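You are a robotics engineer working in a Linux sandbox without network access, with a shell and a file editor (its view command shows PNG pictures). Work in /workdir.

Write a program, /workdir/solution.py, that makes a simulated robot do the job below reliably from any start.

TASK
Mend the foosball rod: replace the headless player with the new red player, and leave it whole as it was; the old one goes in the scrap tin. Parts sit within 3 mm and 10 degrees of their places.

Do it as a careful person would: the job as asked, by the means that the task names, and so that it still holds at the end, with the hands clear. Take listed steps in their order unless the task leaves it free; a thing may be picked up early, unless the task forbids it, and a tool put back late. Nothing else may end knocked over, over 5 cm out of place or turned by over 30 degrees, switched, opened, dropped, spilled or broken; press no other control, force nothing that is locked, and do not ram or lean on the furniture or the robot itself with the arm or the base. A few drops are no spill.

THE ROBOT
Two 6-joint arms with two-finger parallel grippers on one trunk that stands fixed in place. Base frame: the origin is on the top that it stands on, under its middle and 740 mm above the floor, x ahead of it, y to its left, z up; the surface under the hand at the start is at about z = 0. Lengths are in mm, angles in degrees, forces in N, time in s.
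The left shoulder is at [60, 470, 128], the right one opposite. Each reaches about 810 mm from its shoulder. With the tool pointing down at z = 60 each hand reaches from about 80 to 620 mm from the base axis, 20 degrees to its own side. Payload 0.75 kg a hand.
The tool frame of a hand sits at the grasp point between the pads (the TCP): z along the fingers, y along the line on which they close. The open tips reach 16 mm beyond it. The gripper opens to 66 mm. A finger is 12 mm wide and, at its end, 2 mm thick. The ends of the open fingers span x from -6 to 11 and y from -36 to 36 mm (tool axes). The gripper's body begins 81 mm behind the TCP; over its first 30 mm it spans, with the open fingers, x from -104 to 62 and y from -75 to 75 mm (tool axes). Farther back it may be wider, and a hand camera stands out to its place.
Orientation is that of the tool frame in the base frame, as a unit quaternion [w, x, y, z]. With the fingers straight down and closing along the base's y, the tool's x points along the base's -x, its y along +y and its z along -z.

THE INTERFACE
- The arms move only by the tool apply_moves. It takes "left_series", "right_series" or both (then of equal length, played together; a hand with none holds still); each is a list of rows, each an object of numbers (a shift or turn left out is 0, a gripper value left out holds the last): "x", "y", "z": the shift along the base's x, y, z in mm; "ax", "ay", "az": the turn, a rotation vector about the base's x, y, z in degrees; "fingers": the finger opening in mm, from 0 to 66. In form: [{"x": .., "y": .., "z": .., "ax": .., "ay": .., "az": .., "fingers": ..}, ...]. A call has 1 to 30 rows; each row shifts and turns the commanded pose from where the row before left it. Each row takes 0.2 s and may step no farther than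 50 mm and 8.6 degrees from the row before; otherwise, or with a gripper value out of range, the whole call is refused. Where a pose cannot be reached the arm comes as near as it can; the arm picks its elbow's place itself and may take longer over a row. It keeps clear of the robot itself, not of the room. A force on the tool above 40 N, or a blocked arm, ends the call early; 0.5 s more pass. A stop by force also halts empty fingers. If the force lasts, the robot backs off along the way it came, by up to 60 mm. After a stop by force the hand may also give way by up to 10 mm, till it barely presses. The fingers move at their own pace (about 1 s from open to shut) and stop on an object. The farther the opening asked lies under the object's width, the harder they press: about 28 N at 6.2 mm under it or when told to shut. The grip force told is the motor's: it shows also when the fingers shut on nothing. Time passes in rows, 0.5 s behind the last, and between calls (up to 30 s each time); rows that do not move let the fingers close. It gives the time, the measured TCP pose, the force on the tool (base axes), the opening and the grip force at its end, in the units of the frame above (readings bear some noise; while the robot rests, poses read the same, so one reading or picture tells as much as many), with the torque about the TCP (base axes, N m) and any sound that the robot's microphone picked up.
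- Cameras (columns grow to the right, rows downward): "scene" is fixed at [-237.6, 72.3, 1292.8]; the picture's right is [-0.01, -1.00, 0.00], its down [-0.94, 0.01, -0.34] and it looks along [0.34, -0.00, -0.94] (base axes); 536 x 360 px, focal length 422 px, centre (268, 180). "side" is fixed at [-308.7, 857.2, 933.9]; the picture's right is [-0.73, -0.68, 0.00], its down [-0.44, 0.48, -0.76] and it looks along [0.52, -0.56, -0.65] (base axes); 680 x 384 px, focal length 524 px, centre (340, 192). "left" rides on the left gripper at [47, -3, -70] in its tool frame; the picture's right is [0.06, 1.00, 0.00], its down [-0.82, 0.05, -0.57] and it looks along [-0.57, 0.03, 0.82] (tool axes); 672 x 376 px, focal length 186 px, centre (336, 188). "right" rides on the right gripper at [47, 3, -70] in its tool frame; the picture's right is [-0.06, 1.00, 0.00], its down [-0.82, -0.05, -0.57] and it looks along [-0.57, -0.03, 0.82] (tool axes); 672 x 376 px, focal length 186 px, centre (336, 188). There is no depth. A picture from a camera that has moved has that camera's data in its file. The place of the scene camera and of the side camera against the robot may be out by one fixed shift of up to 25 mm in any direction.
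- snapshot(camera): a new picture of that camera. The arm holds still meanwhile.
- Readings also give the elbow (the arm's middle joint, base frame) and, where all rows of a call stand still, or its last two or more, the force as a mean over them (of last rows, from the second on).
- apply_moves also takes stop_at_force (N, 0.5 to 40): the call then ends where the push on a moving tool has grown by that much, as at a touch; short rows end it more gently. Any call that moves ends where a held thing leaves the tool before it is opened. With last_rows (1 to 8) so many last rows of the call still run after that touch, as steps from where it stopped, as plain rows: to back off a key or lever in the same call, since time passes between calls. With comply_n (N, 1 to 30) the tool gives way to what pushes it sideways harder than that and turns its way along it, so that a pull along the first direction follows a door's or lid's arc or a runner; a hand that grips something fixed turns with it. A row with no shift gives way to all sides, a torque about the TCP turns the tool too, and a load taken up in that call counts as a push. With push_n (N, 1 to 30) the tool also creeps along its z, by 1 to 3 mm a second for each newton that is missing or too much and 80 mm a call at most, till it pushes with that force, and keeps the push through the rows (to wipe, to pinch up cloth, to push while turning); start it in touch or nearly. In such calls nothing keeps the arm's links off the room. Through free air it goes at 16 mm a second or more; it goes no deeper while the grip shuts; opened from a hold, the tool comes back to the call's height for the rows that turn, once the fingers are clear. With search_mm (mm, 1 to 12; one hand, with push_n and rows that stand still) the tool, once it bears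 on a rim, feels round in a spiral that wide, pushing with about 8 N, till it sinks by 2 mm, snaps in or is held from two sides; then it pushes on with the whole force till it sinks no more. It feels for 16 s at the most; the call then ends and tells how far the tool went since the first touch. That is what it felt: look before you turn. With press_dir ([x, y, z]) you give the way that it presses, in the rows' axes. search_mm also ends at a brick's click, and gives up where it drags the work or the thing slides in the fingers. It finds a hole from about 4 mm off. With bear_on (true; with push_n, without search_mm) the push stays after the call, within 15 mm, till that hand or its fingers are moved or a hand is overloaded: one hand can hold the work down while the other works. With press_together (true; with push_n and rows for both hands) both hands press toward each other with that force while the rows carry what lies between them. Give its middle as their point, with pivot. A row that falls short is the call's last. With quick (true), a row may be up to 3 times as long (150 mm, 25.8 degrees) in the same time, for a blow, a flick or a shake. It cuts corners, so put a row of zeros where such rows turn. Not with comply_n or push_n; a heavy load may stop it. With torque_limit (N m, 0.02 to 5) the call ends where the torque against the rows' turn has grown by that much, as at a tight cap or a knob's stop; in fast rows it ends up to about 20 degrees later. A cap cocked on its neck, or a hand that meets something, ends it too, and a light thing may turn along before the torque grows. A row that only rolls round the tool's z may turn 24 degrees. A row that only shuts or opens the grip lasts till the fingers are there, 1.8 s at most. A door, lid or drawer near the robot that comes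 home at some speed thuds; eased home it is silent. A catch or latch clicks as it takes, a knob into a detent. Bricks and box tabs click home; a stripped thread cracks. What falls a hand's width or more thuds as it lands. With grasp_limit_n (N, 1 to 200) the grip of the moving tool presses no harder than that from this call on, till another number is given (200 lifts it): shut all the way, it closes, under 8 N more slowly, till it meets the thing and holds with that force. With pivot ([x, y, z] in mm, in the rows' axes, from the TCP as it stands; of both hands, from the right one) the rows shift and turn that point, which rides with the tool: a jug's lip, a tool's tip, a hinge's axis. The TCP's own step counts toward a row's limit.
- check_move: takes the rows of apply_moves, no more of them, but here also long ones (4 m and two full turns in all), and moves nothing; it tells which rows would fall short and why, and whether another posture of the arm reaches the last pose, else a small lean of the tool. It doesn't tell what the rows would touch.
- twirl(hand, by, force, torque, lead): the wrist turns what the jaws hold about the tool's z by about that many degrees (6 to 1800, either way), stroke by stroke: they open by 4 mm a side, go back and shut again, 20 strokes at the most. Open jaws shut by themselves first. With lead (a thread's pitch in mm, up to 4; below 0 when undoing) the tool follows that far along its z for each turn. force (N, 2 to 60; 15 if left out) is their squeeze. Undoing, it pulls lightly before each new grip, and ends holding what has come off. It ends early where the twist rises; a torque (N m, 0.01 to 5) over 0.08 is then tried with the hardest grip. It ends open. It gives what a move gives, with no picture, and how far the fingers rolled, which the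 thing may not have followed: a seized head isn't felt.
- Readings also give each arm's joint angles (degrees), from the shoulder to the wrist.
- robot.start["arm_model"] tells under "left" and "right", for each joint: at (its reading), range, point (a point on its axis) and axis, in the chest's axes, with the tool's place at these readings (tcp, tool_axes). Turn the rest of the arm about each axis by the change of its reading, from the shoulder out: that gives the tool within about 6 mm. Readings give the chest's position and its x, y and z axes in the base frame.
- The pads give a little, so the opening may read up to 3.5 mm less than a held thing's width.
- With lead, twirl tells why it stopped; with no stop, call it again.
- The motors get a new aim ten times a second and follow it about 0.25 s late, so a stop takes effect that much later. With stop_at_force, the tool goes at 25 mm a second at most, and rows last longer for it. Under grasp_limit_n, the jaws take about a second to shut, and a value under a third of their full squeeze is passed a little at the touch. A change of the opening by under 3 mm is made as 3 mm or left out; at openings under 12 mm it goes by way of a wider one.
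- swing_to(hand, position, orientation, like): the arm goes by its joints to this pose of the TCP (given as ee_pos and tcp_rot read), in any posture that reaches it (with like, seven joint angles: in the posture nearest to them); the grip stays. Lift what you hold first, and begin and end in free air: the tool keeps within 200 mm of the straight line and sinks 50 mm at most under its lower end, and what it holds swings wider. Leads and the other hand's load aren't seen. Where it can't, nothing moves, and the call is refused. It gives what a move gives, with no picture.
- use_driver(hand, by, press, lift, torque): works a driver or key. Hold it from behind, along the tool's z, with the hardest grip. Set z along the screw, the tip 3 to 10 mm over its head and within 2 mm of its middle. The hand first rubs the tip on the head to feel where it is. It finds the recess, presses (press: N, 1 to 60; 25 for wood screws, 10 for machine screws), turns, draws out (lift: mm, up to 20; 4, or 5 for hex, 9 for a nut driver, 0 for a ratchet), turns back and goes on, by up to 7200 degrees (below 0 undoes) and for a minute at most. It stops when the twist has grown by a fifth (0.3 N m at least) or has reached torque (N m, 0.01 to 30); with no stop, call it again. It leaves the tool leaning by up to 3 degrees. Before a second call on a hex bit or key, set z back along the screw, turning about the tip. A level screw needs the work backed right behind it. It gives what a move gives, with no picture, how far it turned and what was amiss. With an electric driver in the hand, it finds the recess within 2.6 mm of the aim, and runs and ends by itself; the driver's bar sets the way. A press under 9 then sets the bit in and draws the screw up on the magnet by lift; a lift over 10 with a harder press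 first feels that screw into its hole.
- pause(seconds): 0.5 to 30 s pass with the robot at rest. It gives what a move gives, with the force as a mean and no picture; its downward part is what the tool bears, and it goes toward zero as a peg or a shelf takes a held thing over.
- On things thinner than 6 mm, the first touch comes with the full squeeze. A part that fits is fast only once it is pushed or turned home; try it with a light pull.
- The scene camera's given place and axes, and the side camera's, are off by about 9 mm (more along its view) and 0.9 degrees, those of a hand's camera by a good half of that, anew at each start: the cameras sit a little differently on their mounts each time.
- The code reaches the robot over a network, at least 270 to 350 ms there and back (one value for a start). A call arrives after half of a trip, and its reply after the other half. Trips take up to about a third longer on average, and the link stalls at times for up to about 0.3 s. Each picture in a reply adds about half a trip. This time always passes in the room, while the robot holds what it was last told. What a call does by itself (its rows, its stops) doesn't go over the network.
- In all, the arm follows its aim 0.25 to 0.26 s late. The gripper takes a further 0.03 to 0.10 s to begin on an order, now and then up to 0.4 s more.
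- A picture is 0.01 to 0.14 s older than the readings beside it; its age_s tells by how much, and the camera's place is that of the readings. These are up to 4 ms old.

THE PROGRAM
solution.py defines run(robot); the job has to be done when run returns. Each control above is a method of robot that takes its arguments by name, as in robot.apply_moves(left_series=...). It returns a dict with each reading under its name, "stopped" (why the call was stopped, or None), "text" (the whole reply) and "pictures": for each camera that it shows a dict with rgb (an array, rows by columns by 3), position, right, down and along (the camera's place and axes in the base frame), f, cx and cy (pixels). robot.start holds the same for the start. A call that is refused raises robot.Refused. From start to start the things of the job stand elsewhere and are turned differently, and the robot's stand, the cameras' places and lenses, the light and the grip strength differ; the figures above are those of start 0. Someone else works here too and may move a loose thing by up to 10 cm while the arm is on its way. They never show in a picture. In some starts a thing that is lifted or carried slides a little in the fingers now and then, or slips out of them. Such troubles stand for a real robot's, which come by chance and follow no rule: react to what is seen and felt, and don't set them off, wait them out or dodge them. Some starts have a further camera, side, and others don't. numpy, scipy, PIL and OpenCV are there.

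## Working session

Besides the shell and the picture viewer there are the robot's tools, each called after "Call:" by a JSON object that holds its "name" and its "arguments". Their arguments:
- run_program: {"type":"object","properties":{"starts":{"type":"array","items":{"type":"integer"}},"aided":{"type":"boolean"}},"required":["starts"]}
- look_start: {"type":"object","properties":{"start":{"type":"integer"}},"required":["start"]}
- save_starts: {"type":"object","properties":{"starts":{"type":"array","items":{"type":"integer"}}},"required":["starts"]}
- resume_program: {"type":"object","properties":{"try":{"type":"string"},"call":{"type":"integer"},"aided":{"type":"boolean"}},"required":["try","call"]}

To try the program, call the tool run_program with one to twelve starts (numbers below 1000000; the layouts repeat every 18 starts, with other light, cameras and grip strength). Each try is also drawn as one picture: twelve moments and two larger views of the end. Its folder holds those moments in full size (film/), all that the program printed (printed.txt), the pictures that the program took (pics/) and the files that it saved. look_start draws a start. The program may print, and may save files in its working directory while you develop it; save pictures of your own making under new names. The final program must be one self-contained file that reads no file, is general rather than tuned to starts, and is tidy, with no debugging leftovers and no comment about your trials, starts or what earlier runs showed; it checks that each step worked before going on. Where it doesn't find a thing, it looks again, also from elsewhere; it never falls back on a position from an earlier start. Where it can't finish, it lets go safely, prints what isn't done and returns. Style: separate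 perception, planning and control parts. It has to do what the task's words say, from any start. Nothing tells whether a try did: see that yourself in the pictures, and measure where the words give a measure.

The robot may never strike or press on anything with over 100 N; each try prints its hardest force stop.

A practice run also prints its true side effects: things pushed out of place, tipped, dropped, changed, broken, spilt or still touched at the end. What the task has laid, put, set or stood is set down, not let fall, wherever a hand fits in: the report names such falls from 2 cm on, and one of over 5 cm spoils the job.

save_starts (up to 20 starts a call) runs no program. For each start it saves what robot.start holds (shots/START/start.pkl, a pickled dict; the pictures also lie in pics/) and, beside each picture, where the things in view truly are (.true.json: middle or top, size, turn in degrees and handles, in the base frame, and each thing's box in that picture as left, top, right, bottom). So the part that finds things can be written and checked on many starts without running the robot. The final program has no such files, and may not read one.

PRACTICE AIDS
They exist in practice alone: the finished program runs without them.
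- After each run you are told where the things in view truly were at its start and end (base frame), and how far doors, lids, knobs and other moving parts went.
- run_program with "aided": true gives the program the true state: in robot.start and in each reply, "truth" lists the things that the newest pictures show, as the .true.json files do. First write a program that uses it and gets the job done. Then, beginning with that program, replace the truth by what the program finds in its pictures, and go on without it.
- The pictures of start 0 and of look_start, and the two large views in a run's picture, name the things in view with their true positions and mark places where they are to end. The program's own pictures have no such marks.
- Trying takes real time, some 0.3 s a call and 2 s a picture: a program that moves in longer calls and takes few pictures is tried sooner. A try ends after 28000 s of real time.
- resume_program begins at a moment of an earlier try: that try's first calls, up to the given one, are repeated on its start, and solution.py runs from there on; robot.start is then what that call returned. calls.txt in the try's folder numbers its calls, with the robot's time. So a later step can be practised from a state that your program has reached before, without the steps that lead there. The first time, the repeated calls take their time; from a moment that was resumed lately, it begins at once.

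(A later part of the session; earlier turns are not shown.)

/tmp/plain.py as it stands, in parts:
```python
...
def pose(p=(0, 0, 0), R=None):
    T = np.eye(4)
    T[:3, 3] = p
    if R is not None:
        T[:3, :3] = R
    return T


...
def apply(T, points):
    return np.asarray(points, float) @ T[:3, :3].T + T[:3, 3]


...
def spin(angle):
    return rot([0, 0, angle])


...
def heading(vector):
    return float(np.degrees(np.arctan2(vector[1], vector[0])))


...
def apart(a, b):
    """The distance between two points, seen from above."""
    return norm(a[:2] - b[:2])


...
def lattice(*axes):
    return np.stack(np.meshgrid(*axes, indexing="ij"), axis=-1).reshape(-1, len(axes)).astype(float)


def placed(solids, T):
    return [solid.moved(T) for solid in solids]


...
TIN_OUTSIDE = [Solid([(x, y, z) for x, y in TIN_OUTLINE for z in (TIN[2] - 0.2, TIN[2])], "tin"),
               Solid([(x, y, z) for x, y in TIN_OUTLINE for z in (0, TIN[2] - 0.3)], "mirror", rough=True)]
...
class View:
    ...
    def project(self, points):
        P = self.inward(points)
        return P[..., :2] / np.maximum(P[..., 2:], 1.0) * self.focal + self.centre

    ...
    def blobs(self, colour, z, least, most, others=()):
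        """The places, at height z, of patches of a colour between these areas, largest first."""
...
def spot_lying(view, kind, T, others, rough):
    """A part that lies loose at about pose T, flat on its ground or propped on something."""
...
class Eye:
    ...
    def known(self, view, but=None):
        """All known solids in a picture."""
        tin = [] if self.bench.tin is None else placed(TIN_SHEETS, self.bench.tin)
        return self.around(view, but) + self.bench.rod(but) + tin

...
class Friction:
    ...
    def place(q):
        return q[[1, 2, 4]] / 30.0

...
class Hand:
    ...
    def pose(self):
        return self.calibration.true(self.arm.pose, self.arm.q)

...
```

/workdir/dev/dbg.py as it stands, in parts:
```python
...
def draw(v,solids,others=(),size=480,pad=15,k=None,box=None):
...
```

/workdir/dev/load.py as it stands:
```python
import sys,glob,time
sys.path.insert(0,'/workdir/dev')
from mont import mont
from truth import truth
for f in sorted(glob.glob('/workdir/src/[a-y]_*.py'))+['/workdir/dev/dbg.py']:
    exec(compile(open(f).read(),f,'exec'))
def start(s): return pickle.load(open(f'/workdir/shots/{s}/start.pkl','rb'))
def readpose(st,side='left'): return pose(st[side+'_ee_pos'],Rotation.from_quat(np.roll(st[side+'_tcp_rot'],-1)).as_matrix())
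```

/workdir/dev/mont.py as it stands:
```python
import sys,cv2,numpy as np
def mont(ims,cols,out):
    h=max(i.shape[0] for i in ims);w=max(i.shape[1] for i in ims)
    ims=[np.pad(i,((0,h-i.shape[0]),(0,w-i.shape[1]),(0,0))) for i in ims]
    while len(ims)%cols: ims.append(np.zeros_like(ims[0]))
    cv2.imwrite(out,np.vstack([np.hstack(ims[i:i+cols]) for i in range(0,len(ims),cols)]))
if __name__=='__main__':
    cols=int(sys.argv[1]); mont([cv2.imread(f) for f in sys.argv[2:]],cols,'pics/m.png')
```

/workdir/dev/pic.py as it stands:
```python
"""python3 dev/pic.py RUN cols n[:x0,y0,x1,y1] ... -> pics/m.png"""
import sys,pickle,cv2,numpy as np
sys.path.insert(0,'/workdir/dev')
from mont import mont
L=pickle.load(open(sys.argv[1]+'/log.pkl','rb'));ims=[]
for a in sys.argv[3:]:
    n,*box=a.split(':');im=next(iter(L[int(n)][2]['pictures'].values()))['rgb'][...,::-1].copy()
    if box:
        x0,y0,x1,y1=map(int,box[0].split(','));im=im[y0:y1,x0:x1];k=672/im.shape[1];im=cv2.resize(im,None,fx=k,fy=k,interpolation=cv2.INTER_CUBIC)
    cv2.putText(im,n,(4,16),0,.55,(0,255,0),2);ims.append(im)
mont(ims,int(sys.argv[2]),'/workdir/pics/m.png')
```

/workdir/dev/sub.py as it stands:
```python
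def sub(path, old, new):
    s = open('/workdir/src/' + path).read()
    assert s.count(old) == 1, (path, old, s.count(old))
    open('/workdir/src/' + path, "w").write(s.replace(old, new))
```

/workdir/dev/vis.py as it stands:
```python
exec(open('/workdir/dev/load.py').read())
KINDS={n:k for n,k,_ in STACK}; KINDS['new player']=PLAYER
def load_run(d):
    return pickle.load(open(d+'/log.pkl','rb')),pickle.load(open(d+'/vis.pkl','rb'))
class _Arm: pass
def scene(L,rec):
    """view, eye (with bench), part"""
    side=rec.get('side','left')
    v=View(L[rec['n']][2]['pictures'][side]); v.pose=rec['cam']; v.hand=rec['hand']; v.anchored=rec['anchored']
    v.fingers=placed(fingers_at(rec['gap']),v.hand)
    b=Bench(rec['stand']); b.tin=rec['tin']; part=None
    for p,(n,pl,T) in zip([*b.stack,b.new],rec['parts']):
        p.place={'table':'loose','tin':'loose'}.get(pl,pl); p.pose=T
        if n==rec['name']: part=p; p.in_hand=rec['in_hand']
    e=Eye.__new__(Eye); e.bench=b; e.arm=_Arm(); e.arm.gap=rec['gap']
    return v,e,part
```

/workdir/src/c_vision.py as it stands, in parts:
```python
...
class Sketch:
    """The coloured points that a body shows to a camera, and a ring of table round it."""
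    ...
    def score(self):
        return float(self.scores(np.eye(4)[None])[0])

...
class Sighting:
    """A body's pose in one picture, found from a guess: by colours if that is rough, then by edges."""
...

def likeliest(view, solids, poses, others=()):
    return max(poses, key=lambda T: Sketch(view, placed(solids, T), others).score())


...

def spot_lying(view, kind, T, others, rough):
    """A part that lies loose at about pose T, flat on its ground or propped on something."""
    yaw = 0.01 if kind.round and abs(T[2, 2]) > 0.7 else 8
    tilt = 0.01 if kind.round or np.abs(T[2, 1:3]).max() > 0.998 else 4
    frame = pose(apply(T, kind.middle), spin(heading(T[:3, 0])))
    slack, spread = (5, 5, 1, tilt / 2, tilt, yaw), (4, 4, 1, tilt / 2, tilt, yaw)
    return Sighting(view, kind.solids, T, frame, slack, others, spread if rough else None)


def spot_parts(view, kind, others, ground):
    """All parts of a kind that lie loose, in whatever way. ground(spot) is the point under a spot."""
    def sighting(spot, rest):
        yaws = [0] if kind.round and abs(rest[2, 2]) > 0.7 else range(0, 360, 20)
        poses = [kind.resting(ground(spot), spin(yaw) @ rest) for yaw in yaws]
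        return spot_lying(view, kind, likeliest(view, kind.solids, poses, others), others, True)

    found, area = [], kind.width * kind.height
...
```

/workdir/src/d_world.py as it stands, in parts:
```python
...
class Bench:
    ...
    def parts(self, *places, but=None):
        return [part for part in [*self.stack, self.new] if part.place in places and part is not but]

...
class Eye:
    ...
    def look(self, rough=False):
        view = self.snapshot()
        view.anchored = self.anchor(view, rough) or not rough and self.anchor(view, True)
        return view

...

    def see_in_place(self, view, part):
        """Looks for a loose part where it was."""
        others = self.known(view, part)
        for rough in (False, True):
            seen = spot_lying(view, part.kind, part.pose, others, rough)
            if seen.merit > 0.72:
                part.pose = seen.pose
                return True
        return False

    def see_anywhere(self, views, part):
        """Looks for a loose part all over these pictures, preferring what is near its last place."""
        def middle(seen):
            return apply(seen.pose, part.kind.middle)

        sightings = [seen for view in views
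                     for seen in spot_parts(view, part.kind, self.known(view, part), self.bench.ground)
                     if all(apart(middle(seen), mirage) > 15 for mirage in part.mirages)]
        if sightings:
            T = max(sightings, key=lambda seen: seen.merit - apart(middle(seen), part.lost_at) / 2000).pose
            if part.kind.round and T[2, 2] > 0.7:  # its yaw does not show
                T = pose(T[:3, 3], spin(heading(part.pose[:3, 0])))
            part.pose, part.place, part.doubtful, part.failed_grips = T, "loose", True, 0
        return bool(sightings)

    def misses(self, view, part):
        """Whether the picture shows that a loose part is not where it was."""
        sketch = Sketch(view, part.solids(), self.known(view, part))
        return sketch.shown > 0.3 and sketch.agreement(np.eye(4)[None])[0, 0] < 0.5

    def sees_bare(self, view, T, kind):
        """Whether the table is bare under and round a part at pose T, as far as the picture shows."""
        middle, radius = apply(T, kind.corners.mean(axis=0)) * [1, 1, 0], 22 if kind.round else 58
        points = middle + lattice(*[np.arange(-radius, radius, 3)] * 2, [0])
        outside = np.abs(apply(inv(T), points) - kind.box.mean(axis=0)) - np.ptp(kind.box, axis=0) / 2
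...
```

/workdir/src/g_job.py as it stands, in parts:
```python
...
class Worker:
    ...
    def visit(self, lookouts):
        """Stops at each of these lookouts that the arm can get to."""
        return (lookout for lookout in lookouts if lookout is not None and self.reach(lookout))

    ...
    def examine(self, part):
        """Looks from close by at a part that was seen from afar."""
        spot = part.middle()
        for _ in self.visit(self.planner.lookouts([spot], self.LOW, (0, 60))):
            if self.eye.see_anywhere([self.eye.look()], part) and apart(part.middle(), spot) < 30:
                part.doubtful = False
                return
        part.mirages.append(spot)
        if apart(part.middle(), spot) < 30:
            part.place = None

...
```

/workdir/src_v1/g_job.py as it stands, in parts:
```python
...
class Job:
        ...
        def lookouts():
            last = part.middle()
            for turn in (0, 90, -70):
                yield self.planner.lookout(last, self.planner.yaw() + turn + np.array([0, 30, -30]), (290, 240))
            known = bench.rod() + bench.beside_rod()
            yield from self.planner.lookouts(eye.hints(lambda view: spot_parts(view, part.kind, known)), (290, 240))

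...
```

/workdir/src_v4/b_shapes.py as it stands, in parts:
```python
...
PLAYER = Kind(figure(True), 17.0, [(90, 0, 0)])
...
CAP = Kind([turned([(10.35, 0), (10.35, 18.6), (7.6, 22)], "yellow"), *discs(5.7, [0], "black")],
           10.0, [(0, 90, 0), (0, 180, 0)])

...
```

View /workdir/pics/m.png

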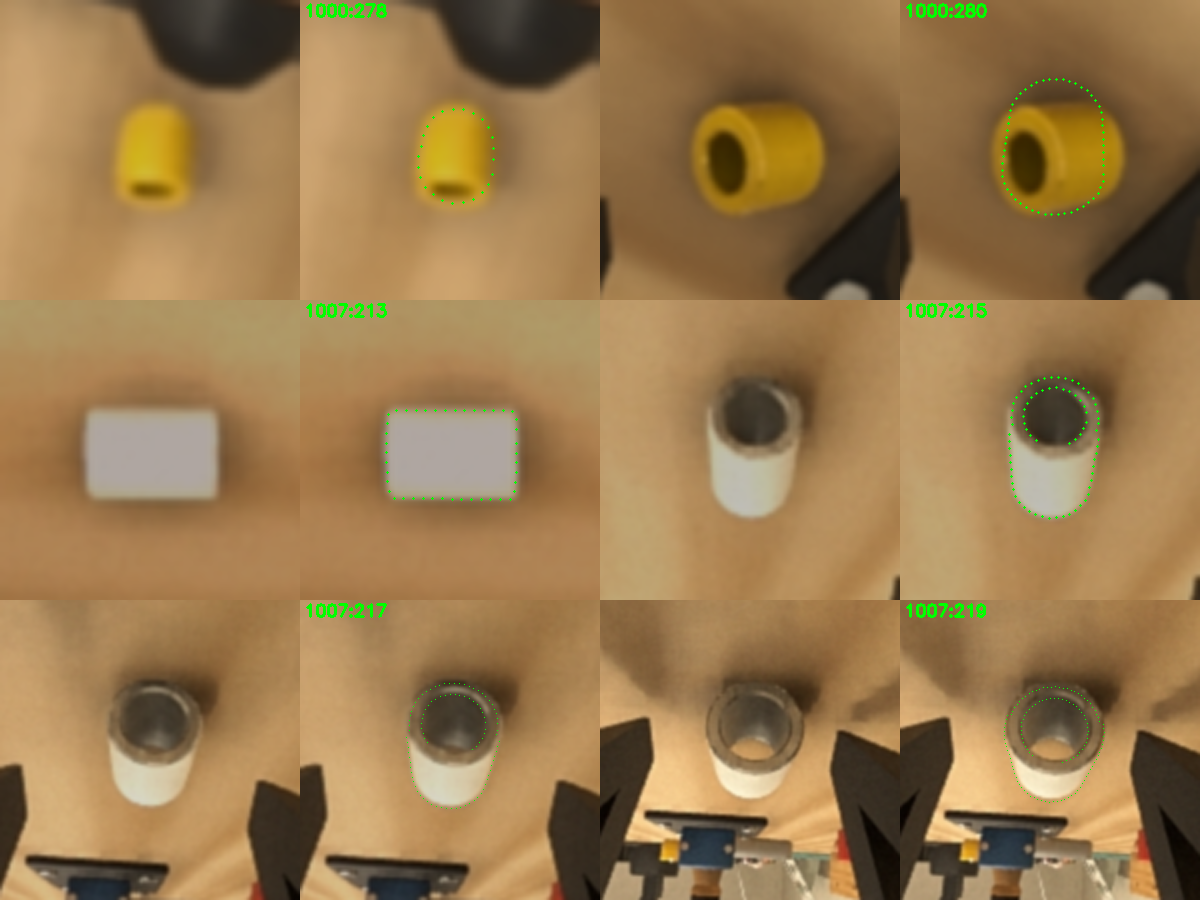

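```bash
cd /workdir; grep -A200 "DROP new player" runs/025_start1008/trace.txt | grep -E "====|see_any|see_in_place< F|take!|misses" | head -30 | cut -c1-190; echo; grep -A14 "DROP headless" runs/025_start1006/trace.txt | grep -v -E "anchor|move<|DROPPED" | cut -c1-190; grep -B8 -A3 "no farther" runs/025_start1006/trace.txt | cut -c1-190 | head -14; echo;  grep -A40 "DROP headless" runs/025_start1003/trace.txt | grep -E "====|see_any|see_in_place< F|take!|misses" | cut -c1-190
```

```text
[163  327.4 c   61] ==== DROP new player [136.8 169.7 285.7]
[163  327.4 c   61] recover> ==== left
[165  330.7 c   61] find> ==== left new player None [149.3 181.3 256.5] yaw -107.0 tilt 0.7
[167  333.3 c   64] see_anywhere< True [ 32.7 185.4  -0.2] yaw -155.1 tilt 0.0 q 0.29 sc 0.41 body 0.48 shown 0.93
[167  333.3 c   64] examine> ==== left new player loose [ 32.7 185.4  -0.2] yaw -155.1 tilt 0.0
[169  339.7 c   66] see_anywhere< True [ 33.7 185.4  -0.1] yaw -155.3 tilt 0.0 q 0.19 sc 0.38 body 0.46 shown 0.96
[169  339.7 c   68] take> ==== left new player loose [ 33.7 185.4  -0.1] yaw -155.3 tilt 0.0 grip [ 31.5 183.2  28.5] y-135 l-15 r-0 gap 51
[178  355.3 c   69] fit> ==== left new player hand [ 36.3 186.9  -0.1] yaw -132.6 tilt 0.5
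[180  358.1 c   69] park> ==== left new player hand [ 22.9 177.6  52.8] yaw -132.8 tilt 0.6
[184  369.7 c   71] ==== DROP new player [184.6 214.5 121.9]
[184  369.7 c   71] recover> ==== left
[186  373.2 c   71] find> ==== left new player None [188.8 229.5  92.2] yaw -28.7 tilt 4.3
[188  376.0 c   74] see_anywhere< True [169.8 256.   -0.4] yaw 99.9 tilt 0.0 q 0.28 sc 0.46 body 0.49 shown 1.00
[188  376.0 c   74] examine> ==== left new player loose [169.8 256.   -0.4] yaw 99.9 tilt 0.0
[190  381.6 c   76] see_anywhere< True [169.8 256.3  -0.9] yaw 99.9 tilt 0.0 q 0.27 sc 0.43 body 0.46 shown 1.00
[190  381.6 c   76] take> ==== left new player loose [169.8 256.3  -0.9] yaw 99.9 tilt 0.0 grip [169.8 256.3  28.1] y100 l0 r0 gap 41
[192  389.6 c   76] see_in_place< False [169.8 256.3  -0.9] yaw 99.9 tilt 0.0 q 0.00 sc 0.15 body 0.15 shown 1.00
[192  389.6 c   76] take! Setback it is not where it was
[192  389.6 c   76] recover> ==== left
[194  393.0 c   76] find> ==== left new player None [169.8 256.3  -0.9] yaw 99.9 tilt 0.0
[196  398.9 c   78] see_anywhere< True [242.7 269.2  -0.3] yaw 104.7 tilt 0.0 q 0.22 sc 0.20 body 0.44 shown 0.75
[196  398.9 c   78] examine> ==== left new player loose [242.7 269.2  -0.3] yaw 104.7 tilt 0.0
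[198  403.5 c   81] see_anywhere< True [242.9 269.3  -1. ] yaw 104.8 tilt 0.0 q 0.15 sc 0.43 body 0.51 shown 0.98
[198  403.5 c   81] take> ==== left new player loose [242.9 269.3  -1. ] yaw 104.8 tilt 0.0 grip [242.9 269.3  28. ] y105 l0 r0 gap 41
[206  420.1 c   82] fit> ==== left new player hand [241.5 268.3   0.5] yaw 105.3 tilt 0.3
[208  422.8 c   82] thread> ==== left new player hand [239.  269.7  53.7] yaw 105.0 tilt 1.2
[224  451.9 c   84] take> ==== left upper spacer loose [321.2 108.2   0.8] yaw -88.1 tilt 0.0 grip [321.2 108.2  24.8] y-88 l0 r0 gap 40
[233  466.0 c   86] fit> ==== left upper spacer hand [313.7 107.1  -1.4] yaw -87.5 tilt 0.2
[235  469.0 c   86] thread> ==== left upper spacer hand [312.7 109.3  51.6] yaw -87.3 tilt 0.7
[250  493.6 c   88] take> ==== left top player loose [ 45.4 182.    0.6] yaw -147.8 tilt 0.0 grip [ 45.4 182.   29.6] y-148 l0 r0 gap 41

[156  354.9 c   71] ==== DROP headless player [ 238.5 -137.3   92.5]
[156  354.9 c   71] recover> ==== right
[158  358.3 c   71] fingers< 40.60000415355205 -> 40.2 at [ 236.9 -143.3   92.8] F [-0.2  0.8  4. ]
[158  358.3 c   71] find> ==== right headless player None [ 236.8 -142.5   63.9] yaw -103.6 tilt 0.2
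[159  360.5 c   71] travel< goal [ 222.6 -168.9  220. ] y62 l0 r0 miss [-0.5 -0.4  5.3] rot [ 0.5 -0.6  0.1] F [ 0.2  0.  -9.3] gap 65.9
[160  360.5 c   74] see_anywhere< False [ 236.8 -142.5   63.9] yaw -103.6 tilt 0.2 q 0.44 sc 0.63 body 0.66 shown 0.19
[161  367.1 c   74] travel< goal [ 260.4 -161.1  220. ] y142 l0 r0 miss [-1.8  0.5 -1. ] rot [-0.1  1.5  0.1] F [ -7.8 -11.9  -6.8] gap 65.9
[162  367.1 c   76] see_anywhere< False [ 236.8 -142.5   63.9] yaw -103.6 tilt 0.2 q 0.27 sc 0.38 body 0.40 shown 0.73
[163  375.7 c   76] travel< goal [ 208.4 -133.   220. ] y-18 l0 r0 miss [1.4 1.9 0.6] rot [-0.2 -1.3  0.1] F [ 1.1  1.3 -5.3] gap 65.9
[164  375.7 c   79] see_anywhere< True [ 239.5 -134.6    3. ] yaw -103.2 tilt 0.0 q 0.70 sc 0.40 body 0.55 shown 0.34
[164  375.7 c   79] examine> ==== right headless player loose [ 239.5 -134.6    3. ] yaw -103.2 tilt 0.0
[ 48  137.9 c   50] see_anywhere< True [-130.9  269.7   10. ] yaw -56.6 tilt 90.0 q 0.59 sc 0.50 body 0.60 shown 1.00
[ 49  144.0 c   50] travel< goal [ 289.9 -469.8  323. ] y0 l0 r0 miss [-1.3 -0.   3.9] rot [-0.2 -0.6  0.3] F [11.5  1.4  8.2] gap 65.9
[ 49  144.0 c   50] examine> ==== left end cap loose [-130.9  269.7   10. ] yaw -56.6 tilt 90.0
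[ 50  150.0 c   51] travel< goal [-100.1  295.1  130. ] y-132 l0 r0 miss [-0.7  1.   0.6] rot [-0.4  0.5  0.3] F [ 0.4 -2.   7.6] gap 65.9
[ 51  150.0 c   51] see_anywhere< True [-118.6  261.5   10. ] yaw 90.9 tilt 90.0 q 0.33 sc 0.51 body 0.60 shown 1.00
[ 51  150.0 c   51] take> ==== left end cap loose [-118.6  261.5   10. ] yaw 90.9 tilt 90.0 grip [-122.   278.2   20.4] y102 l-30 r-0 gap 43
[ 52  155.9 c   51] travel< goal [-127.7  305.6   68.9] y102 l-30 r-0 miss [-1.9  0.3  1.2] rot [ 0.9 -1.1 -0.2] F [-0.6 -0.7  7. ] gap 42.9
[ 53  155.9 c   51] see_in_place< True [-118.6  262.9    9.6] yaw 91.0 tilt 90.0 q 0.93 sc 0.95 body 0.96 shown 1.00
[ 54  157.7 c   51] move! Setback the arm stopped: it gets no farther
[ 54  157.7 c   51] take! Setback the arm stopped: it gets no farther
[ 54  157.7 c   51] recover> ==== left
[ 56  160.4 c   51] fingers< 42.7 -> 42.9 at [-129.   306.    67.9] F [-0.1  1.1  6.1]
[ 56  160.4 c   51] take> ==== left end cap loose [-118.6  262.9    9.6] yaw 91.0 tilt 90.0 grip [-121.7  277.7   20.9] y-78 l20 r-0 gap 43

[122  280.5 c   62] ==== DROP headless player [168.8 153.9 311.5]
[122  280.5 c   62] recover> ==== left
[124  283.7 c   62] find> ==== left headless player None [173.5 156.4 277.4] yaw -89.7 tilt 0.6
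[126  285.8 c   65] see_anywhere< True [ 21.4 127.7   9.2] yaw -49.7 tilt 90.0 q 0.22 sc 0.11 body 0.12 shown 1.00
[127  293.4 c   65] examine> ==== right headless player loose [ 21.4 127.7   9.2] yaw -49.7 tilt 90.0
[129  299.7 c   70] see_anywhere< True [ 20.3 127.    8.8] yaw -48.6 tilt 90.0 q 0.42 sc 0.44 body 0.51 shown 0.56
[130  310.5 c   70] take> ==== left headless player loose [ 20.3 127.    8.8] yaw -48.6 tilt 90.0 grip [  6.5 121.6  19.7] y-49 l25 r-0 gap 50
[138  324.7 c   72] park> ==== left headless player hand [ 21.8 129.4   8.5] yaw -48.4 tilt 89.9
[150  350.8 c   74] take> ==== right headless player loose [205.1  35.7   8.5] yaw -59.3 tilt 90.0 grip [193.1  28.6  20.5] y121 l0 r0 gap 50
[152  356.4 c   74] see_in_place< False [205.1  35.7   8.5] yaw -59.3 tilt 90.0 q 0.00 sc 0.00 body 0.00 shown 1.00
```

```bash
cd /workdir; grep -E "(take|park|find)> |see_any|see_in_place|take!" runs/025_start1008/trace.txt | grep -v "q 0.9" | sed -n '1,75p' | grep -E -v "end cap|buffer" | cut -c1-150 | tail -48;  python3 dev/pic.py runs/025_start1008 2 167 188 196 198
```

```text
[114  232.7 c   51] see_in_place< True [247.    4.9  -0.6] yaw -87.9 tilt 0.0 q 0.87 sc 0.89 body 0.93 shown 1.00
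[125  260.9 c   54] take> ==== right headless player loose [247.    4.9  -0.6] yaw -87.9 tilt 0.0 grip [247.    4.9  27.4] y92 l0 r0 gap 41
[146  292.5 c   57] see_in_place< True [ 200.1 -184.8    3.4] yaw -100.7 tilt 0.0 q 0.89 sc 0.83 body 0.89 shown 1.00
[149  299.8 c   58] take> ==== left new player loose [135.4 251.8  -0.8] yaw 156.9 tilt 0.0 grip [135.4 251.8  28.2] y157 l0 r0 gap 41
[152  308.0 c   58] see_in_place< True [135.6 252.1   0.9] yaw 156.7 tilt 0.0 q 0.89 sc 0.90 body 0.90 shown 1.00
[154  310.6 c   59] see_in_place< True [135.7 252.3   1.2] yaw 156.6 tilt 0.0 q 0.83 sc 0.89 body 0.89 shown 0.96
[156  313.2 c   59] see_in_place< True [135.9 252.1   1.2] yaw 156.7 tilt 0.0 q 0.79 sc 0.90 body 0.90 shown 0.84
[165  330.7 c   61] find> ==== left new player None [149.3 181.3 256.5] yaw -107.0 tilt 0.7
[167  333.3 c   64] see_anywhere< True [ 32.7 185.4  -0.2] yaw -155.1 tilt 0.0 q 0.29 sc 0.41 body 0.48 shown 0.93
[169  339.7 c   66] see_anywhere< True [ 33.7 185.4  -0.1] yaw -155.3 tilt 0.0 q 0.19 sc 0.38 body 0.46 shown 0.96
[169  339.7 c   68] take> ==== left new player loose [ 33.7 185.4  -0.1] yaw -155.3 tilt 0.0 grip [ 31.5 183.2  28.5] y-135 l-15 r-0 gap 51
[173  348.7 c   68] see_in_place< True [ 32.5 186.    0.3] yaw -155.4 tilt 0.0 q 0.89 sc 0.79 body 0.84 shown 0.74
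[175  351.4 c   69] see_in_place< True [ 35.3 186.9  -0.2] yaw -153.2 tilt 0.0 q 0.86 sc 0.77 body 0.80 shown 0.70
[180  358.1 c   69] park> ==== left new player hand [ 22.9 177.6  52.8] yaw -132.8 tilt 0.6
[186  373.2 c   71] find> ==== left new player None [188.8 229.5  92.2] yaw -28.7 tilt 4.3
[188  376.0 c   74] see_anywhere< True [169.8 256.   -0.4] yaw 99.9 tilt 0.0 q 0.28 sc 0.46 body 0.49 shown 1.00
[190  381.6 c   76] see_anywhere< True [169.8 256.3  -0.9] yaw 99.9 tilt 0.0 q 0.27 sc 0.43 body 0.46 shown 1.00
[190  381.6 c   76] take> ==== left new player loose [169.8 256.3  -0.9] yaw 99.9 tilt 0.0 grip [169.8 256.3  28.1] y100 l0 r0 gap 41
[192  389.6 c   76] see_in_place< False [169.8 256.3  -0.9] yaw 99.9 tilt 0.0 q 0.00 sc 0.15 body 0.15 shown 1.00
[192  389.6 c   76] take! Setback it is not where it was
[194  393.0 c   76] find> ==== left new player None [169.8 256.3  -0.9] yaw 99.9 tilt 0.0
[196  398.9 c   78] see_anywhere< True [242.7 269.2  -0.3] yaw 104.7 tilt 0.0 q 0.22 sc 0.20 body 0.44 shown 0.75
[198  403.5 c   81] see_anywhere< True [242.9 269.3  -1. ] yaw 104.8 tilt 0.0 q 0.15 sc 0.43 body 0.51 shown 0.98
[198  403.5 c   81] take> ==== left new player loose [242.9 269.3  -1. ] yaw 104.8 tilt 0.0 grip [242.9 269.3  28. ] y105 l0 r0 gap 41
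[200  412.5 c   81] see_in_place< True [241.9 269.1   0.4] yaw 104.6 tilt 0.0 q 0.84 sc 0.87 body 0.90 shown 1.00
[202  415.0 c   82] see_in_place< True [242.4 268.6   0.9] yaw 104.6 tilt 0.0 q 0.81 sc 0.89 body 0.92 shown 0.96
[204  417.5 c   82] see_in_place< True [242.4 268.6   0.6] yaw 104.7 tilt 0.0 q 0.80 sc 0.87 body 0.91 shown 0.86
[224  451.9 c   84] take> ==== left upper spacer loose [321.2 108.2   0.8] yaw -88.1 tilt 0.0 grip [321.2 108.2  24.8] y-88 l0 r0 gap 40
[226  456.9 c   85] see_in_place< True [321.2 107.9   1.2] yaw -88.1 tilt 0.0 q 0.79 sc 0.95 body 0.96 shown 1.00
[228  459.4 c   85] see_in_place< True [314.7 107.8   0.4] yaw -88.1 tilt 0.0 q 0.76 sc 0.95 body 0.95 shown 1.00
[230  462.2 c   85] see_in_place< True [314.2 107.7  -1. ] yaw -88.1 tilt 0.0 q 0.70 sc 0.94 body 0.94 shown 1.00
[250  493.6 c   88] take> ==== left top player loose [ 45.4 182.    0.6] yaw -147.8 tilt 0.0 grip [ 45.4 182.   29.6] y-148 l0 r0 gap 41
[252  500.0 c   89] see_in_place< False [ 45.4 182.    0.6] yaw -147.8 tilt 0.0 q 0.09 sc 0.28 body 0.30 shown 1.00
[252  500.0 c   89] take! Setback it is not where it was
[254  503.7 c   89] find> ==== left top player None [ 45.4 182.    0.6] yaw -147.8 tilt 0.0
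[256  506.6 c   92] see_anywhere< True [ 62.3 170.6   8.9] yaw 73.4 tilt 90.0 q 0.39 sc 0.49 body 0.53 shown 1.00
[258  511.1 c   94] see_anywhere< True [ 62.4 170.7   8.6] yaw 73.1 tilt 90.0 q 0.28 sc 0.48 body 0.52 shown 1.00
[258  511.1 c   94] take> ==== left top player loose [ 62.4 170.7   8.6] yaw 73.1 tilt 90.0 grip [ 80.  189.2  20.3] y-107 l-0 r12 gap 28
[260  517.3 c   95] see_in_place< True [ 62.  170.6   8.6] yaw 73.3 tilt 90.0 q 0.84 sc 0.89 body 0.90 shown 1.00
[262  520.0 c   95] see_in_place< True [ 61.7 170.4   8.8] yaw 73.4 tilt 90.0 q 0.80 sc 0.90 body 0.90 shown 1.00
[264  522.4 c   95] see_in_place< True [ 61.4 170.2   8.5] yaw 73.2 tilt 90.0 q 0.75 sc 0.83 body 0.86 shown 1.00
[268  527.5 c   96] park> ==== left top player hand [ 73.2 167.2  64.6] yaw 74.1 tilt 88.8
[279  553.2 c  102] see_in_place< True [ 41.2 185.   -1. ] yaw -116.7 tilt 0.0 q 0.83 sc 0.87 body 0.87 shown 1.00
[279  553.2 c  102] take> ==== left top player loose [ 41.2 185.   -1. ] yaw -116.7 tilt 0.0 grip [ 41.2 185.   28. ] y-117 l0 r0 gap 41
[283  564.2 c  103] see_in_place< True [ 41.2 185.2   0.2] yaw -116.7 tilt 0.0 q 0.88 sc 0.91 body 0.91 shown 0.96
[285  566.7 c  103] see_in_place< True [ 40.9 185.4  -0. ] yaw -116.7 tilt 0.0 q 0.83 sc 0.89 body 0.89 shown 0.86
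[307  603.4 c  107] see_in_place< True [320.7 232.4  -1.1] yaw -88.0 tilt 0.0 q 1.00 sc 0.91 body 0.91 shown 1.00
[309  606.1 c  107] see_in_place< True [319.8 232.2  -1.6] yaw -88.0 tilt 0.0 q 1.00 sc 0.96 body 0.96 shown 1.00
```

View /workdir/pics/m.png

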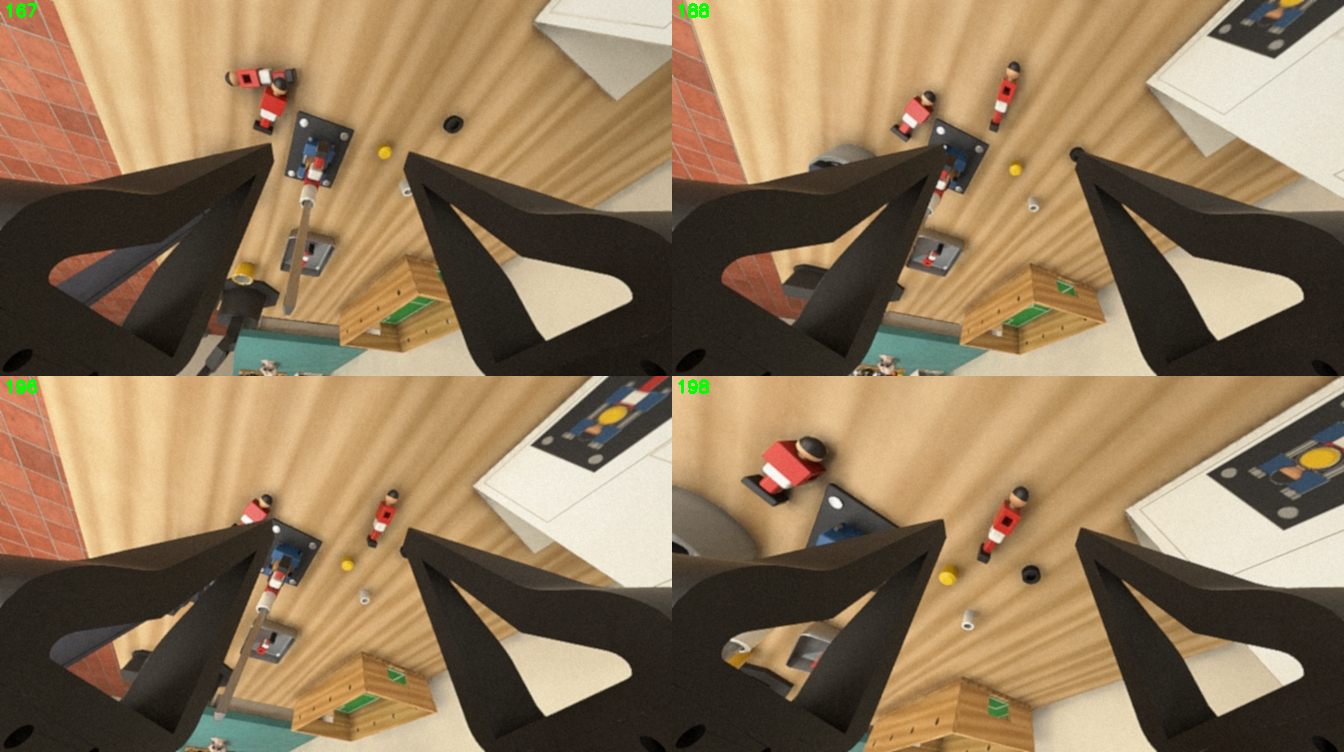

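```bash
cd /workdir; export OMP_NUM_THREADS=1 OPENBLAS_NUM_THREADS=1; grep -A60 "DROP headless" runs/025_start1006/trace.txt | grep -E "====|see_any" | cut -c1-150 | head -16; grep -E "see_tin" runs/025_start1006/trace.txt | cut -c1-150; cat > dev/t38.py <<'EOF'
exec(open('/workdir/dev/vis.py').read())
L,V=load_run('runs/025_start1006'); ims=[]
for rec in V:
    if rec['what']=='see_anywhere' and 159<rec['n']<170:
        v,e,p=scene(L,rec); T=pose([239.5,-134.6,4],spin(-103.2)); others=e.known(v,p)
        s=spot_lying(v,p.kind,T,others,True)
        print(rec['n'],s.pose[:3,3],'q%.2f sc%.2f body%.2f shown%.2f'%(s.quality,s.score,s.body,s.shown), len(v.blobs('red',14,.2*18.6*28,4*18.6*28,others)))
        c=v.project(T[:3,3]); box=np.clip(np.r_[c-70,c+70],0,[672,376]*2).astype(int)
        ims.append(draw(v,placed(p.kind.solids,s.pose)+placed(TIN_OUTSIDE[:1],rec['tin']),v.fingers,box=box,k=2.4))
        ims[-1]=np.vstack([ims[-1],draw(v,placed(p.kind.solids,s.pose),others,box=box,k=2.4)])
mont(ims,5,'pics/m.png')
EOF
python3 dev/t38.py
```

```text
[156  354.9 c   71] ==== DROP headless player [ 238.5 -137.3   92.5]
[156  354.9 c   71] recover> ==== right
[158  358.3 c   71] find> ==== right headless player None [ 236.8 -142.5   63.9] yaw -103.6 tilt 0.2
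[160  360.5 c   74] see_anywhere< False [ 236.8 -142.5   63.9] yaw -103.6 tilt 0.2 q 0.44 sc 0.63 body 0.66 shown 0.19
[162  367.1 c   76] see_anywhere< False [ 236.8 -142.5   63.9] yaw -103.6 tilt 0.2 q 0.27 sc 0.38 body 0.40 shown 0.73
[164  375.7 c   79] see_anywhere< True [ 239.5 -134.6    3. ] yaw -103.2 tilt 0.0 q 0.70 sc 0.40 body 0.55 shown 0.34
[164  375.7 c   79] examine> ==== right headless player loose [ 239.5 -134.6    3. ] yaw -103.2 tilt 0.0
[166  382.9 c   81] see_anywhere< False [ 239.5 -134.6    3. ] yaw -103.2 tilt 0.0 q 0.11 sc 0.46 body 0.49 shown 0.90
[168  387.9 c   84] see_anywhere< False [ 239.5 -134.6    3. ] yaw -103.2 tilt 0.0 q 0.12 sc 0.22 body 0.28 shown 1.00
[168  387.9 c   84] find> ==== right headless player None [ 239.5 -134.6    3. ] yaw -103.2 tilt 0.0
[170  394.3 c   86] see_anywhere< False [ 239.5 -134.6    3. ] yaw -103.2 tilt 0.0 q 0.53 sc 0.81 body 0.82 shown 0.17
[172  400.6 c   89] see_anywhere< False [ 239.5 -134.6    3. ] yaw -103.2 tilt 0.0 q 0.40 sc 0.58 body 0.73 shown 0.54
[174  410.1 c   93] see_anywhere< False [ 239.5 -134.6    3. ] yaw -103.2 tilt 0.0 q 0.90 sc 0.36 body 0.49 shown 0.33
[179  431.9 c  103] see_anywhere< False [ 239.5 -134.6    3. ] yaw -103.2 tilt 0.0 q 0.02 sc 0.39 body 0.47 shown 0.45
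[181  439.0 c  106] see_anywhere< False [ 239.5 -134.6    3. ] yaw -103.2 tilt 0.0 q 0.37 sc 0.12 body 0.13 shown 1.00
[183  444.1 c  109] see_anywhere< False [ 239.5 -134.6    3. ] yaw -103.2 tilt 0.0 q 0.23 sc 0.34 body 0.36 shown 0.90
[ 10   33.4 c   17] see_tin< True [ 243.6 -120.7   -0.1] yaw 89.8 tilt 0.0 q 0.96 sc 0.96 body 0.97 shown 0.98
[153  349.4 c   71] see_tin_in_place< True [ 242.2 -120.5   -1.5] yaw 89.9 tilt 0.0 q 0.89 sc 1.00 body 1.00 shown 0.78
160 [ 238.94 -134.41    3.27] q0.96 sc0.75 body0.83 shown1.00 3
162 [ 238.81 -134.68    3.38] q0.90 sc0.63 body0.75 shown1.00 3
164 [ 239.49 -134.57    3.06] q1.00 sc0.81 body0.88 shown1.00 7
166 [ 239.18 -134.64    2.8 ] q0.90 sc0.81 body0.87 shown1.00 2
168 [ 238.97 -135.43    3.01] q0.80 sc0.66 body0.77 shown1.00 4
```

View /workdir/pics/m.png

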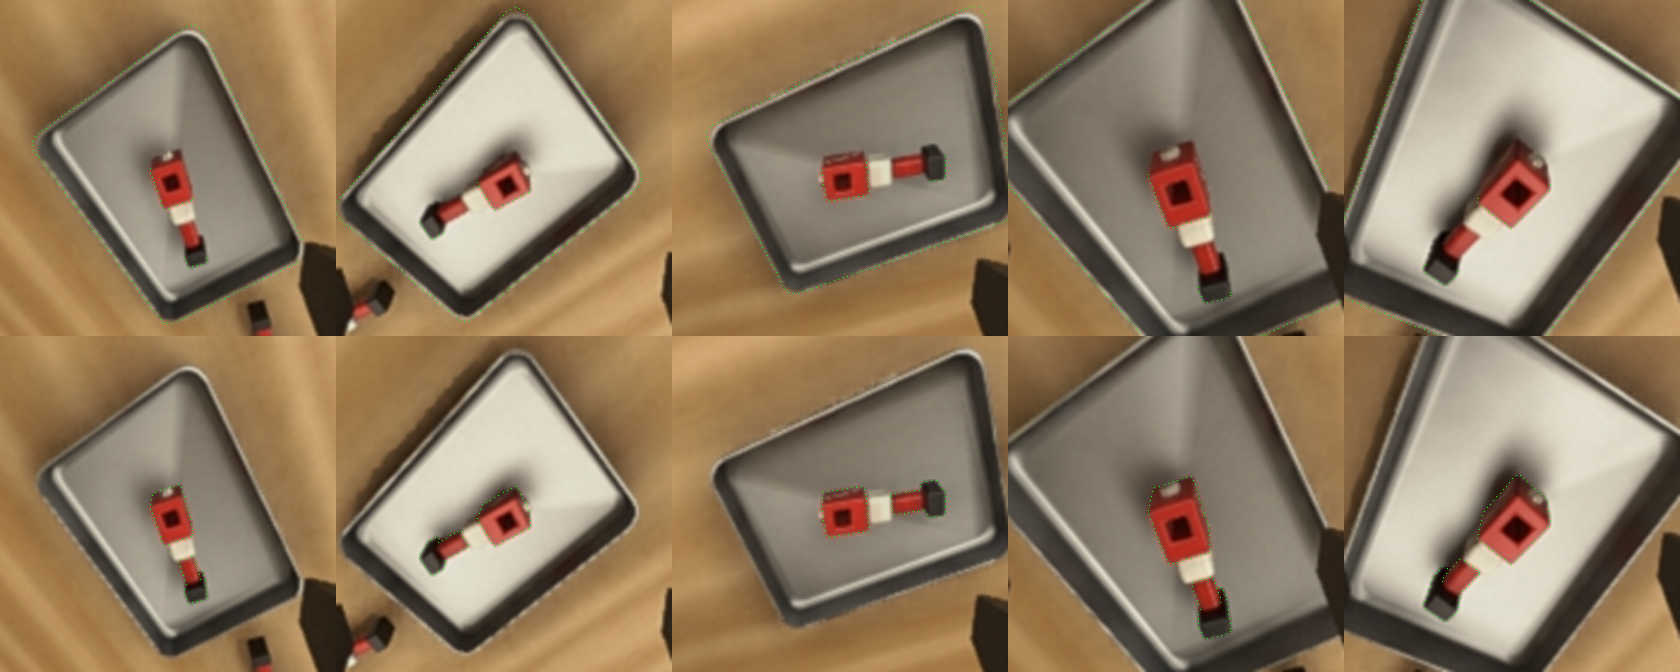

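```bash
cd /workdir; export OMP_NUM_THREADS=1 OPENBLAS_NUM_THREADS=1; python3 - <<'EOF'
exec(open('/workdir/dev/sub.py').read())
sub("c_vision.py", '''def likeliest(view, solids, poses, others=()):
    return max(poses, key=lambda T: Sketch(view, placed(solids, T), others).score())
''', '''def likeliest(view, solids, poses, others=(), play=(0,)):
    """The one of these poses, shifted along x and y by any of the lengths in play, that matches the colours best."""
    shifts = np.array([pose(shift) for shift in lattice(play, play, [0])])
    scores = np.array([Sketch(view, placed(solids, T), others).scores(shifts) for T in poses])
    best, shift = np.unravel_index(scores.argmax(), scores.shape)
    return shifts[shift] @ poses[best]
''')
sub("c_vision.py", '''        return spot_lying(view, kind, likeliest(view, kind.solids, poses, others), others, True)
''', '''        return spot_lying(view, kind, likeliest(view, kind.solids, poses, others, range(-8, 9, 2)), others, True)
''')
EOF
cat > dev/t39.py <<'EOF'
exec(open('/workdir/dev/vis.py').read())
_sl=spot_lying; H=[]
def spot_lying(*a):
    s=_sl(*a); H.append(s); return s
ims=[]
for a in sys.argv[1:]:
    d,ns=a.split(':'); L,V=load_run(glob.glob('runs/'+d)[0])
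    for rec in V:
        if rec['what']=='see_anywhere' and str(rec['n']) in ns.split(','):
            v,e,p=scene(L,rec); H.clear(); S=spot_parts(v,p.kind,e.known(v,p),e.bench.ground)
            print(d,rec['n'],p.name)
            for s in H:
                if s.merit>0.55: print('   ','*' if s in S else ' ',apply(s.pose,p.kind.middle),'bore',s.pose[:3,2],'yaw %.0f q%.2f sc%.2f body%.2f m%.2f'%(heading(s.pose[:3,0]),s.quality,s.score,s.body,s.merit))
EOF
python3 dev/t39.py 025_start1006:160,162,166,168 025_start1000:273,278,284,286; python3 - <<'EOF'
import pickle
L=pickle.load(open('/workdir/runs/025_start1000/log.pkl','rb'))
for n in (14,278): print([t for t in L[n][2]['truth'] if 'cap' in t['name']])
EOF
```

```text
025_start1006 160 headless player
    * [ 238.96 -134.39   17.22] bore [ 0. -0.  1.] yaw -103 q0.96 sc0.75 body0.83 m0.84
      [ 240.54 -131.78   20.45] bore [-0.38  0.12  0.92] yaw 161 q0.40 sc0.63 body0.69 m0.55
      [ 239.27 -132.5    15.67] bore [ 0.01  1.   -0.  ] yaw 180 q0.45 sc0.62 body0.67 m0.56
025_start1006 162 headless player
025_start1006 166 headless player
    * [ 239.1  -134.79   17.09] bore [0. 0. 1.] yaw -103 q0.91 sc0.80 body0.87 m0.86
025_start1006 168 headless player
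025_start1000 273 end cap
      [147.77  14.96  10.81] bore [0. 0. 1.] yaw -0 q0.91 sc0.90 body0.95 m0.92
    * [146.66  11.52  10.37] bore [-0.39 -0.92 -0.  ] yaw 57 q0.90 sc0.94 body0.98 m0.93
      [147.05  11.37  11.02] bore [-0. -0. -1.] yaw 180 q0.61 sc0.66 body0.71 m0.65
025_start1000 278 end cap
    * [  58.84 -292.49   11.12] bore [0. 0. 1.] yaw 0 q0.53 sc0.71 body0.99 m0.67
      [  58.59 -290.34   10.57] bore [-0.02  1.    0.  ] yaw 53 q0.50 sc0.70 body1.00 m0.63
    * [144.34   7.8   11.68] bore [0. 0. 1.] yaw 0 q0.96 sc0.89 body0.99 m0.94
      [144.53   7.46  10.1 ] bore [-0.08  1.   -0.  ] yaw -102 q0.72 sc0.92 body0.95 m0.86
      [143.99   8.75  11.29] bore [ 0.  0. -1.] yaw 180 q0.72 sc0.58 body0.64 m0.63
025_start1000 284 end cap
      [  58.41 -291.3    11.2 ] bore [-0. -0.  1.] yaw 0 q0.47 sc0.71 body0.99 m0.65
    * [  59.09 -289.28   10.72] bore [ 0.11  0.99 -0.  ] yaw -156 q0.61 sc0.71 body0.99 m0.68
    * [144.23   8.31  11.83] bore [-0. -0.  1.] yaw -0 q0.93 sc0.87 body0.99 m0.91
      [144.48   9.31  10.28] bore [-0.12  0.99  0.  ] yaw 11 q0.83 sc0.94 body0.96 m0.91
      [144.19   8.87  11.38] bore [ 0. -0. -1.] yaw 180 q0.66 sc0.56 body0.62 m0.59
025_start1000 286 end cap
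    * [  58.97 -290.37   11.22] bore [0. 0. 1.] yaw 0 q0.53 sc0.71 body0.97 m0.67
      [  58.86 -288.27   10.64] bore [-0.04  1.   -0.  ] yaw -64 q0.50 sc0.72 body0.99 m0.65
    * [144.41   8.53  11.63] bore [ 0. -0.  1.] yaw -0 q0.96 sc0.89 body0.99 m0.94
      [144.67   9.38  10.1 ] bore [-0.12  0.99 -0.  ] yaw -156 q0.86 sc0.94 body0.96 m0.91
      [144.12   9.01  11.33] bore [-0.  0. -1.] yaw 180 q0.65 sc0.58 body0.63 m0.60
[{'name': 'yellow end cap', 'centre': [140.0, 100.0, 238.0], 'size': [21.0, 21.0, 22.0], 'yaw': -90.0, 'tilt': 0, 'foot_top_z': [227.0, 249.0]}]
[{'name': 'yellow end cap', 'centre': [146.0, 8.0, 12.0], 'size': [21.0, 21.0, 22.0], 'yaw': 42.0, 'tilt': 131, 'foot_top_z': [-6.0, 31.0]}]
```

```bash
cd /workdir; export OMP_NUM_THREADS=1 OPENBLAS_NUM_THREADS=1; python3 - <<'EOF'
exec(open('/workdir/dev/sub.py').read())
sub("b_shapes.py", "10.0, [(0, 90, 0), (0, 180, 0)])", "10.0, [(0, 90, 0), (0, 130, 0), (0, 180, 0)])")
s=open('/workdir/src/d_world.py').read()
a=s.index('    def see_anywhere('); b=s.index('    def misses(')
s=s[:a]+'''    def see_anywhere(self, views, part):
        """Looks for a loose part all over these pictures, preferring what they agree on, near its last place."""
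        def middle(seen):
            return apply(seen.pose, kind.middle)

        def rank(seen):
            checks = [spot_lying(view, kind, seen.pose, self.known(view, part), True) for view in views[1:] and views]
            merit = np.mean([seen.merit, *(check.merit for check in checks if check.shown > 0.8)])
            return merit - apart(middle(seen), part.lost_at) / 2000

        kind = part.kind
        for twin in self.bench.parts("loose", but=part):
            if twin.kind is kind:  # it may have been knocked aside, and must not be taken for the part
                any(self.see_in_place(view, twin, 8) for view in views)
        sightings = [seen for view in views for seen in spot_parts(view, kind, self.known(view, part), self.bench.ground)
                     if all(apart(middle(seen), mirage) > 15 for mirage in part.mirages)]
        if sightings:
            T = max(sorted(sightings, key=lambda seen: -seen.merit)[:5], key=rank).pose
            if kind.round and T[2, 2] > 0.7:  # its yaw does not show
                T = pose(T[:3, 3], spin(heading(part.pose[:3, 0])))
            part.pose, part.place, part.doubtful, part.failed_grips = T, "loose", True, 0
        return bool(sightings)

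'''+s[b:]
open('/workdir/src/d_world.py','w').write(s)
sub("d_world.py", "[0, 0] < 0.5\n", "[0, 0] < 0.35\n")
sub("d_world.py", '''    def see_in_place(self, view, part):
        """Looks for a loose part where it was."""
        others = self.known(view, part)
        for rough in (False, True):
            seen = spot_lying(view, part.kind, part.pose, others, rough)
''', '''    def see_in_place(self, view, part, doubt=4):
        """Looks for a loose part where it was, or off by about doubt."""
        others = self.known(view, part)
        for off in (0, doubt):
            seen = spot_lying(view, part.kind, part.pose, others, off)
''')
sub("d_world.py", "self.known(view, part), True) for view in views[1:] and views]", "self.known(view, part), 4) for view in views]")
sub("c_vision.py", '''def spot_lying(view, kind, T, others, rough):
    """A part that lies loose at about pose T, flat on its ground or propped on something."""
''', '''def spot_lying(view, kind, T, others, off):
    """A part that lies loose, flat on its ground or propped on something, and about so far off pose T."""
''')
sub("c_vision.py", '''    slack, spread = (5, 5, 1, tilt / 2, tilt, yaw), (4, 4, 1, tilt / 2, tilt, yaw)
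    return Sighting(view, kind.solids, T, frame, slack, others, spread if rough else None)
''', '''    slack, spread = (5, 5, 1, tilt / 2, tilt, yaw), (off, off, 1, tilt / 2, tilt, yaw)
    return Sighting(view, kind.solids, T, frame, slack, others, spread if off else None)
''')
sub("c_vision.py", "range(-8, 9, 2)), others, True)", "range(-8, 9, 2)), others, 4)")
sub("g_job.py", '''        """Looks from close by at a part that was seen from afar."""
        spot = part.middle()
        for _ in self.visit(self.planner.lookouts([spot], self.LOW, (0, 60))):
            if self.eye.see_anywhere([self.eye.look()], part) and apart(part.middle(), spot) < 30:
                part.doubtful = False
                return
        part.mirages.append(spot)
''', '''        """Looks from close by, and from two sides, at a part that was seen from afar."""
        spot = part.middle()
        stops = itertools.islice(self.visit(self.planner.lookouts([spot], self.LOW, (0, 70, -70))), 2)
        if self.eye.see_anywhere([self.eye.look() for _ in stops], part) and apart(part.middle(), spot) < 30:
            part.doubtful = False
            return
        part.mirages.append(spot)
''')
EOF
sed -i 's/others,True)/others,4)/' dev/t38.py
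python3 dev/t39.py 025_start1000:273,278,284 | grep -v -- "-29\|-28"
cat > dev/t40.py <<'EOF'
exec(open('/workdir/dev/vis.py').read())
L,V=load_run('runs/025_start1008')
rec=[r for r in V if r['what']=='see_anywhere' and r['n']==167][0]
v,e,p=scene(L,rec); p.lost_at=rec['before'][:3,3]; t=time.time()
print(e.see_anywhere([v],p),p.pose[:3,3],p.pose[:3,2],[ (q.name,q.pose[:3,3]) for q in e.bench.parts('loose') if q.kind is PLAYER],time.time()-t)
EOF
python3 dev/t40.py
```

```text
025_start1000 273 end cap
    * [147.92  14.65  10.97] bore [-0.  0.  1.] yaw 0 q0.90 sc0.89 body0.95 m0.92
      [146.83  12.14  10.04] bore [-0.39 -0.92 -0.  ] yaw 62 q0.86 sc0.94 body0.98 m0.91
      [146.02   6.71  12.44] bore [-0.57 -0.51 -0.64] yaw 42 q0.68 sc0.91 body0.94 m0.83
      [146.2   11.94  11.03] bore [ 0. -0. -1.] yaw 180 q0.65 sc0.67 body0.71 m0.67
025_start1000 278 end cap
    * [144.18   7.78  11.65] bore [0. 0. 1.] yaw 0 q0.96 sc0.90 body0.99 m0.94
      [144.52   7.12  10.15] bore [-0.08  1.   -0.  ] yaw -167 q0.76 sc0.91 body0.94 m0.86
      [144.59   7.23  12.59] bore [-0.07  0.76 -0.64] yaw -85 q0.70 sc0.68 body0.71 m0.69
      [144.03   8.5   11.25] bore [ 0.  0. -1.] yaw -180 q0.72 sc0.58 body0.64 m0.63
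025_start1000 284 end cap
    * [144.25   8.33  11.82] bore [-0. -0.  1.] yaw -0 q0.96 sc0.87 body0.99 m0.92
      [144.49   9.24  10.09] bore [-0.12  0.99  0.  ] yaw 111 q0.83 sc0.94 body0.96 m0.91
      [144.04   8.98  12.38] bore [-0.15  0.75 -0.64] yaw -79 q0.73 sc0.73 body0.73 m0.73
      [144.17   8.88  11.39] bore [ 0. -0. -1.] yaw 180 q0.63 sc0.56 body0.62 m0.59
True [ 54.85 175.58  27.22] [ 0.98 -0.22 -0.02] [('top player', array([ 33.37, 185.66,   0.9 ])), ('new player', array([ 54.85, 175.58,  27.22]))] 3.159728765487671
```

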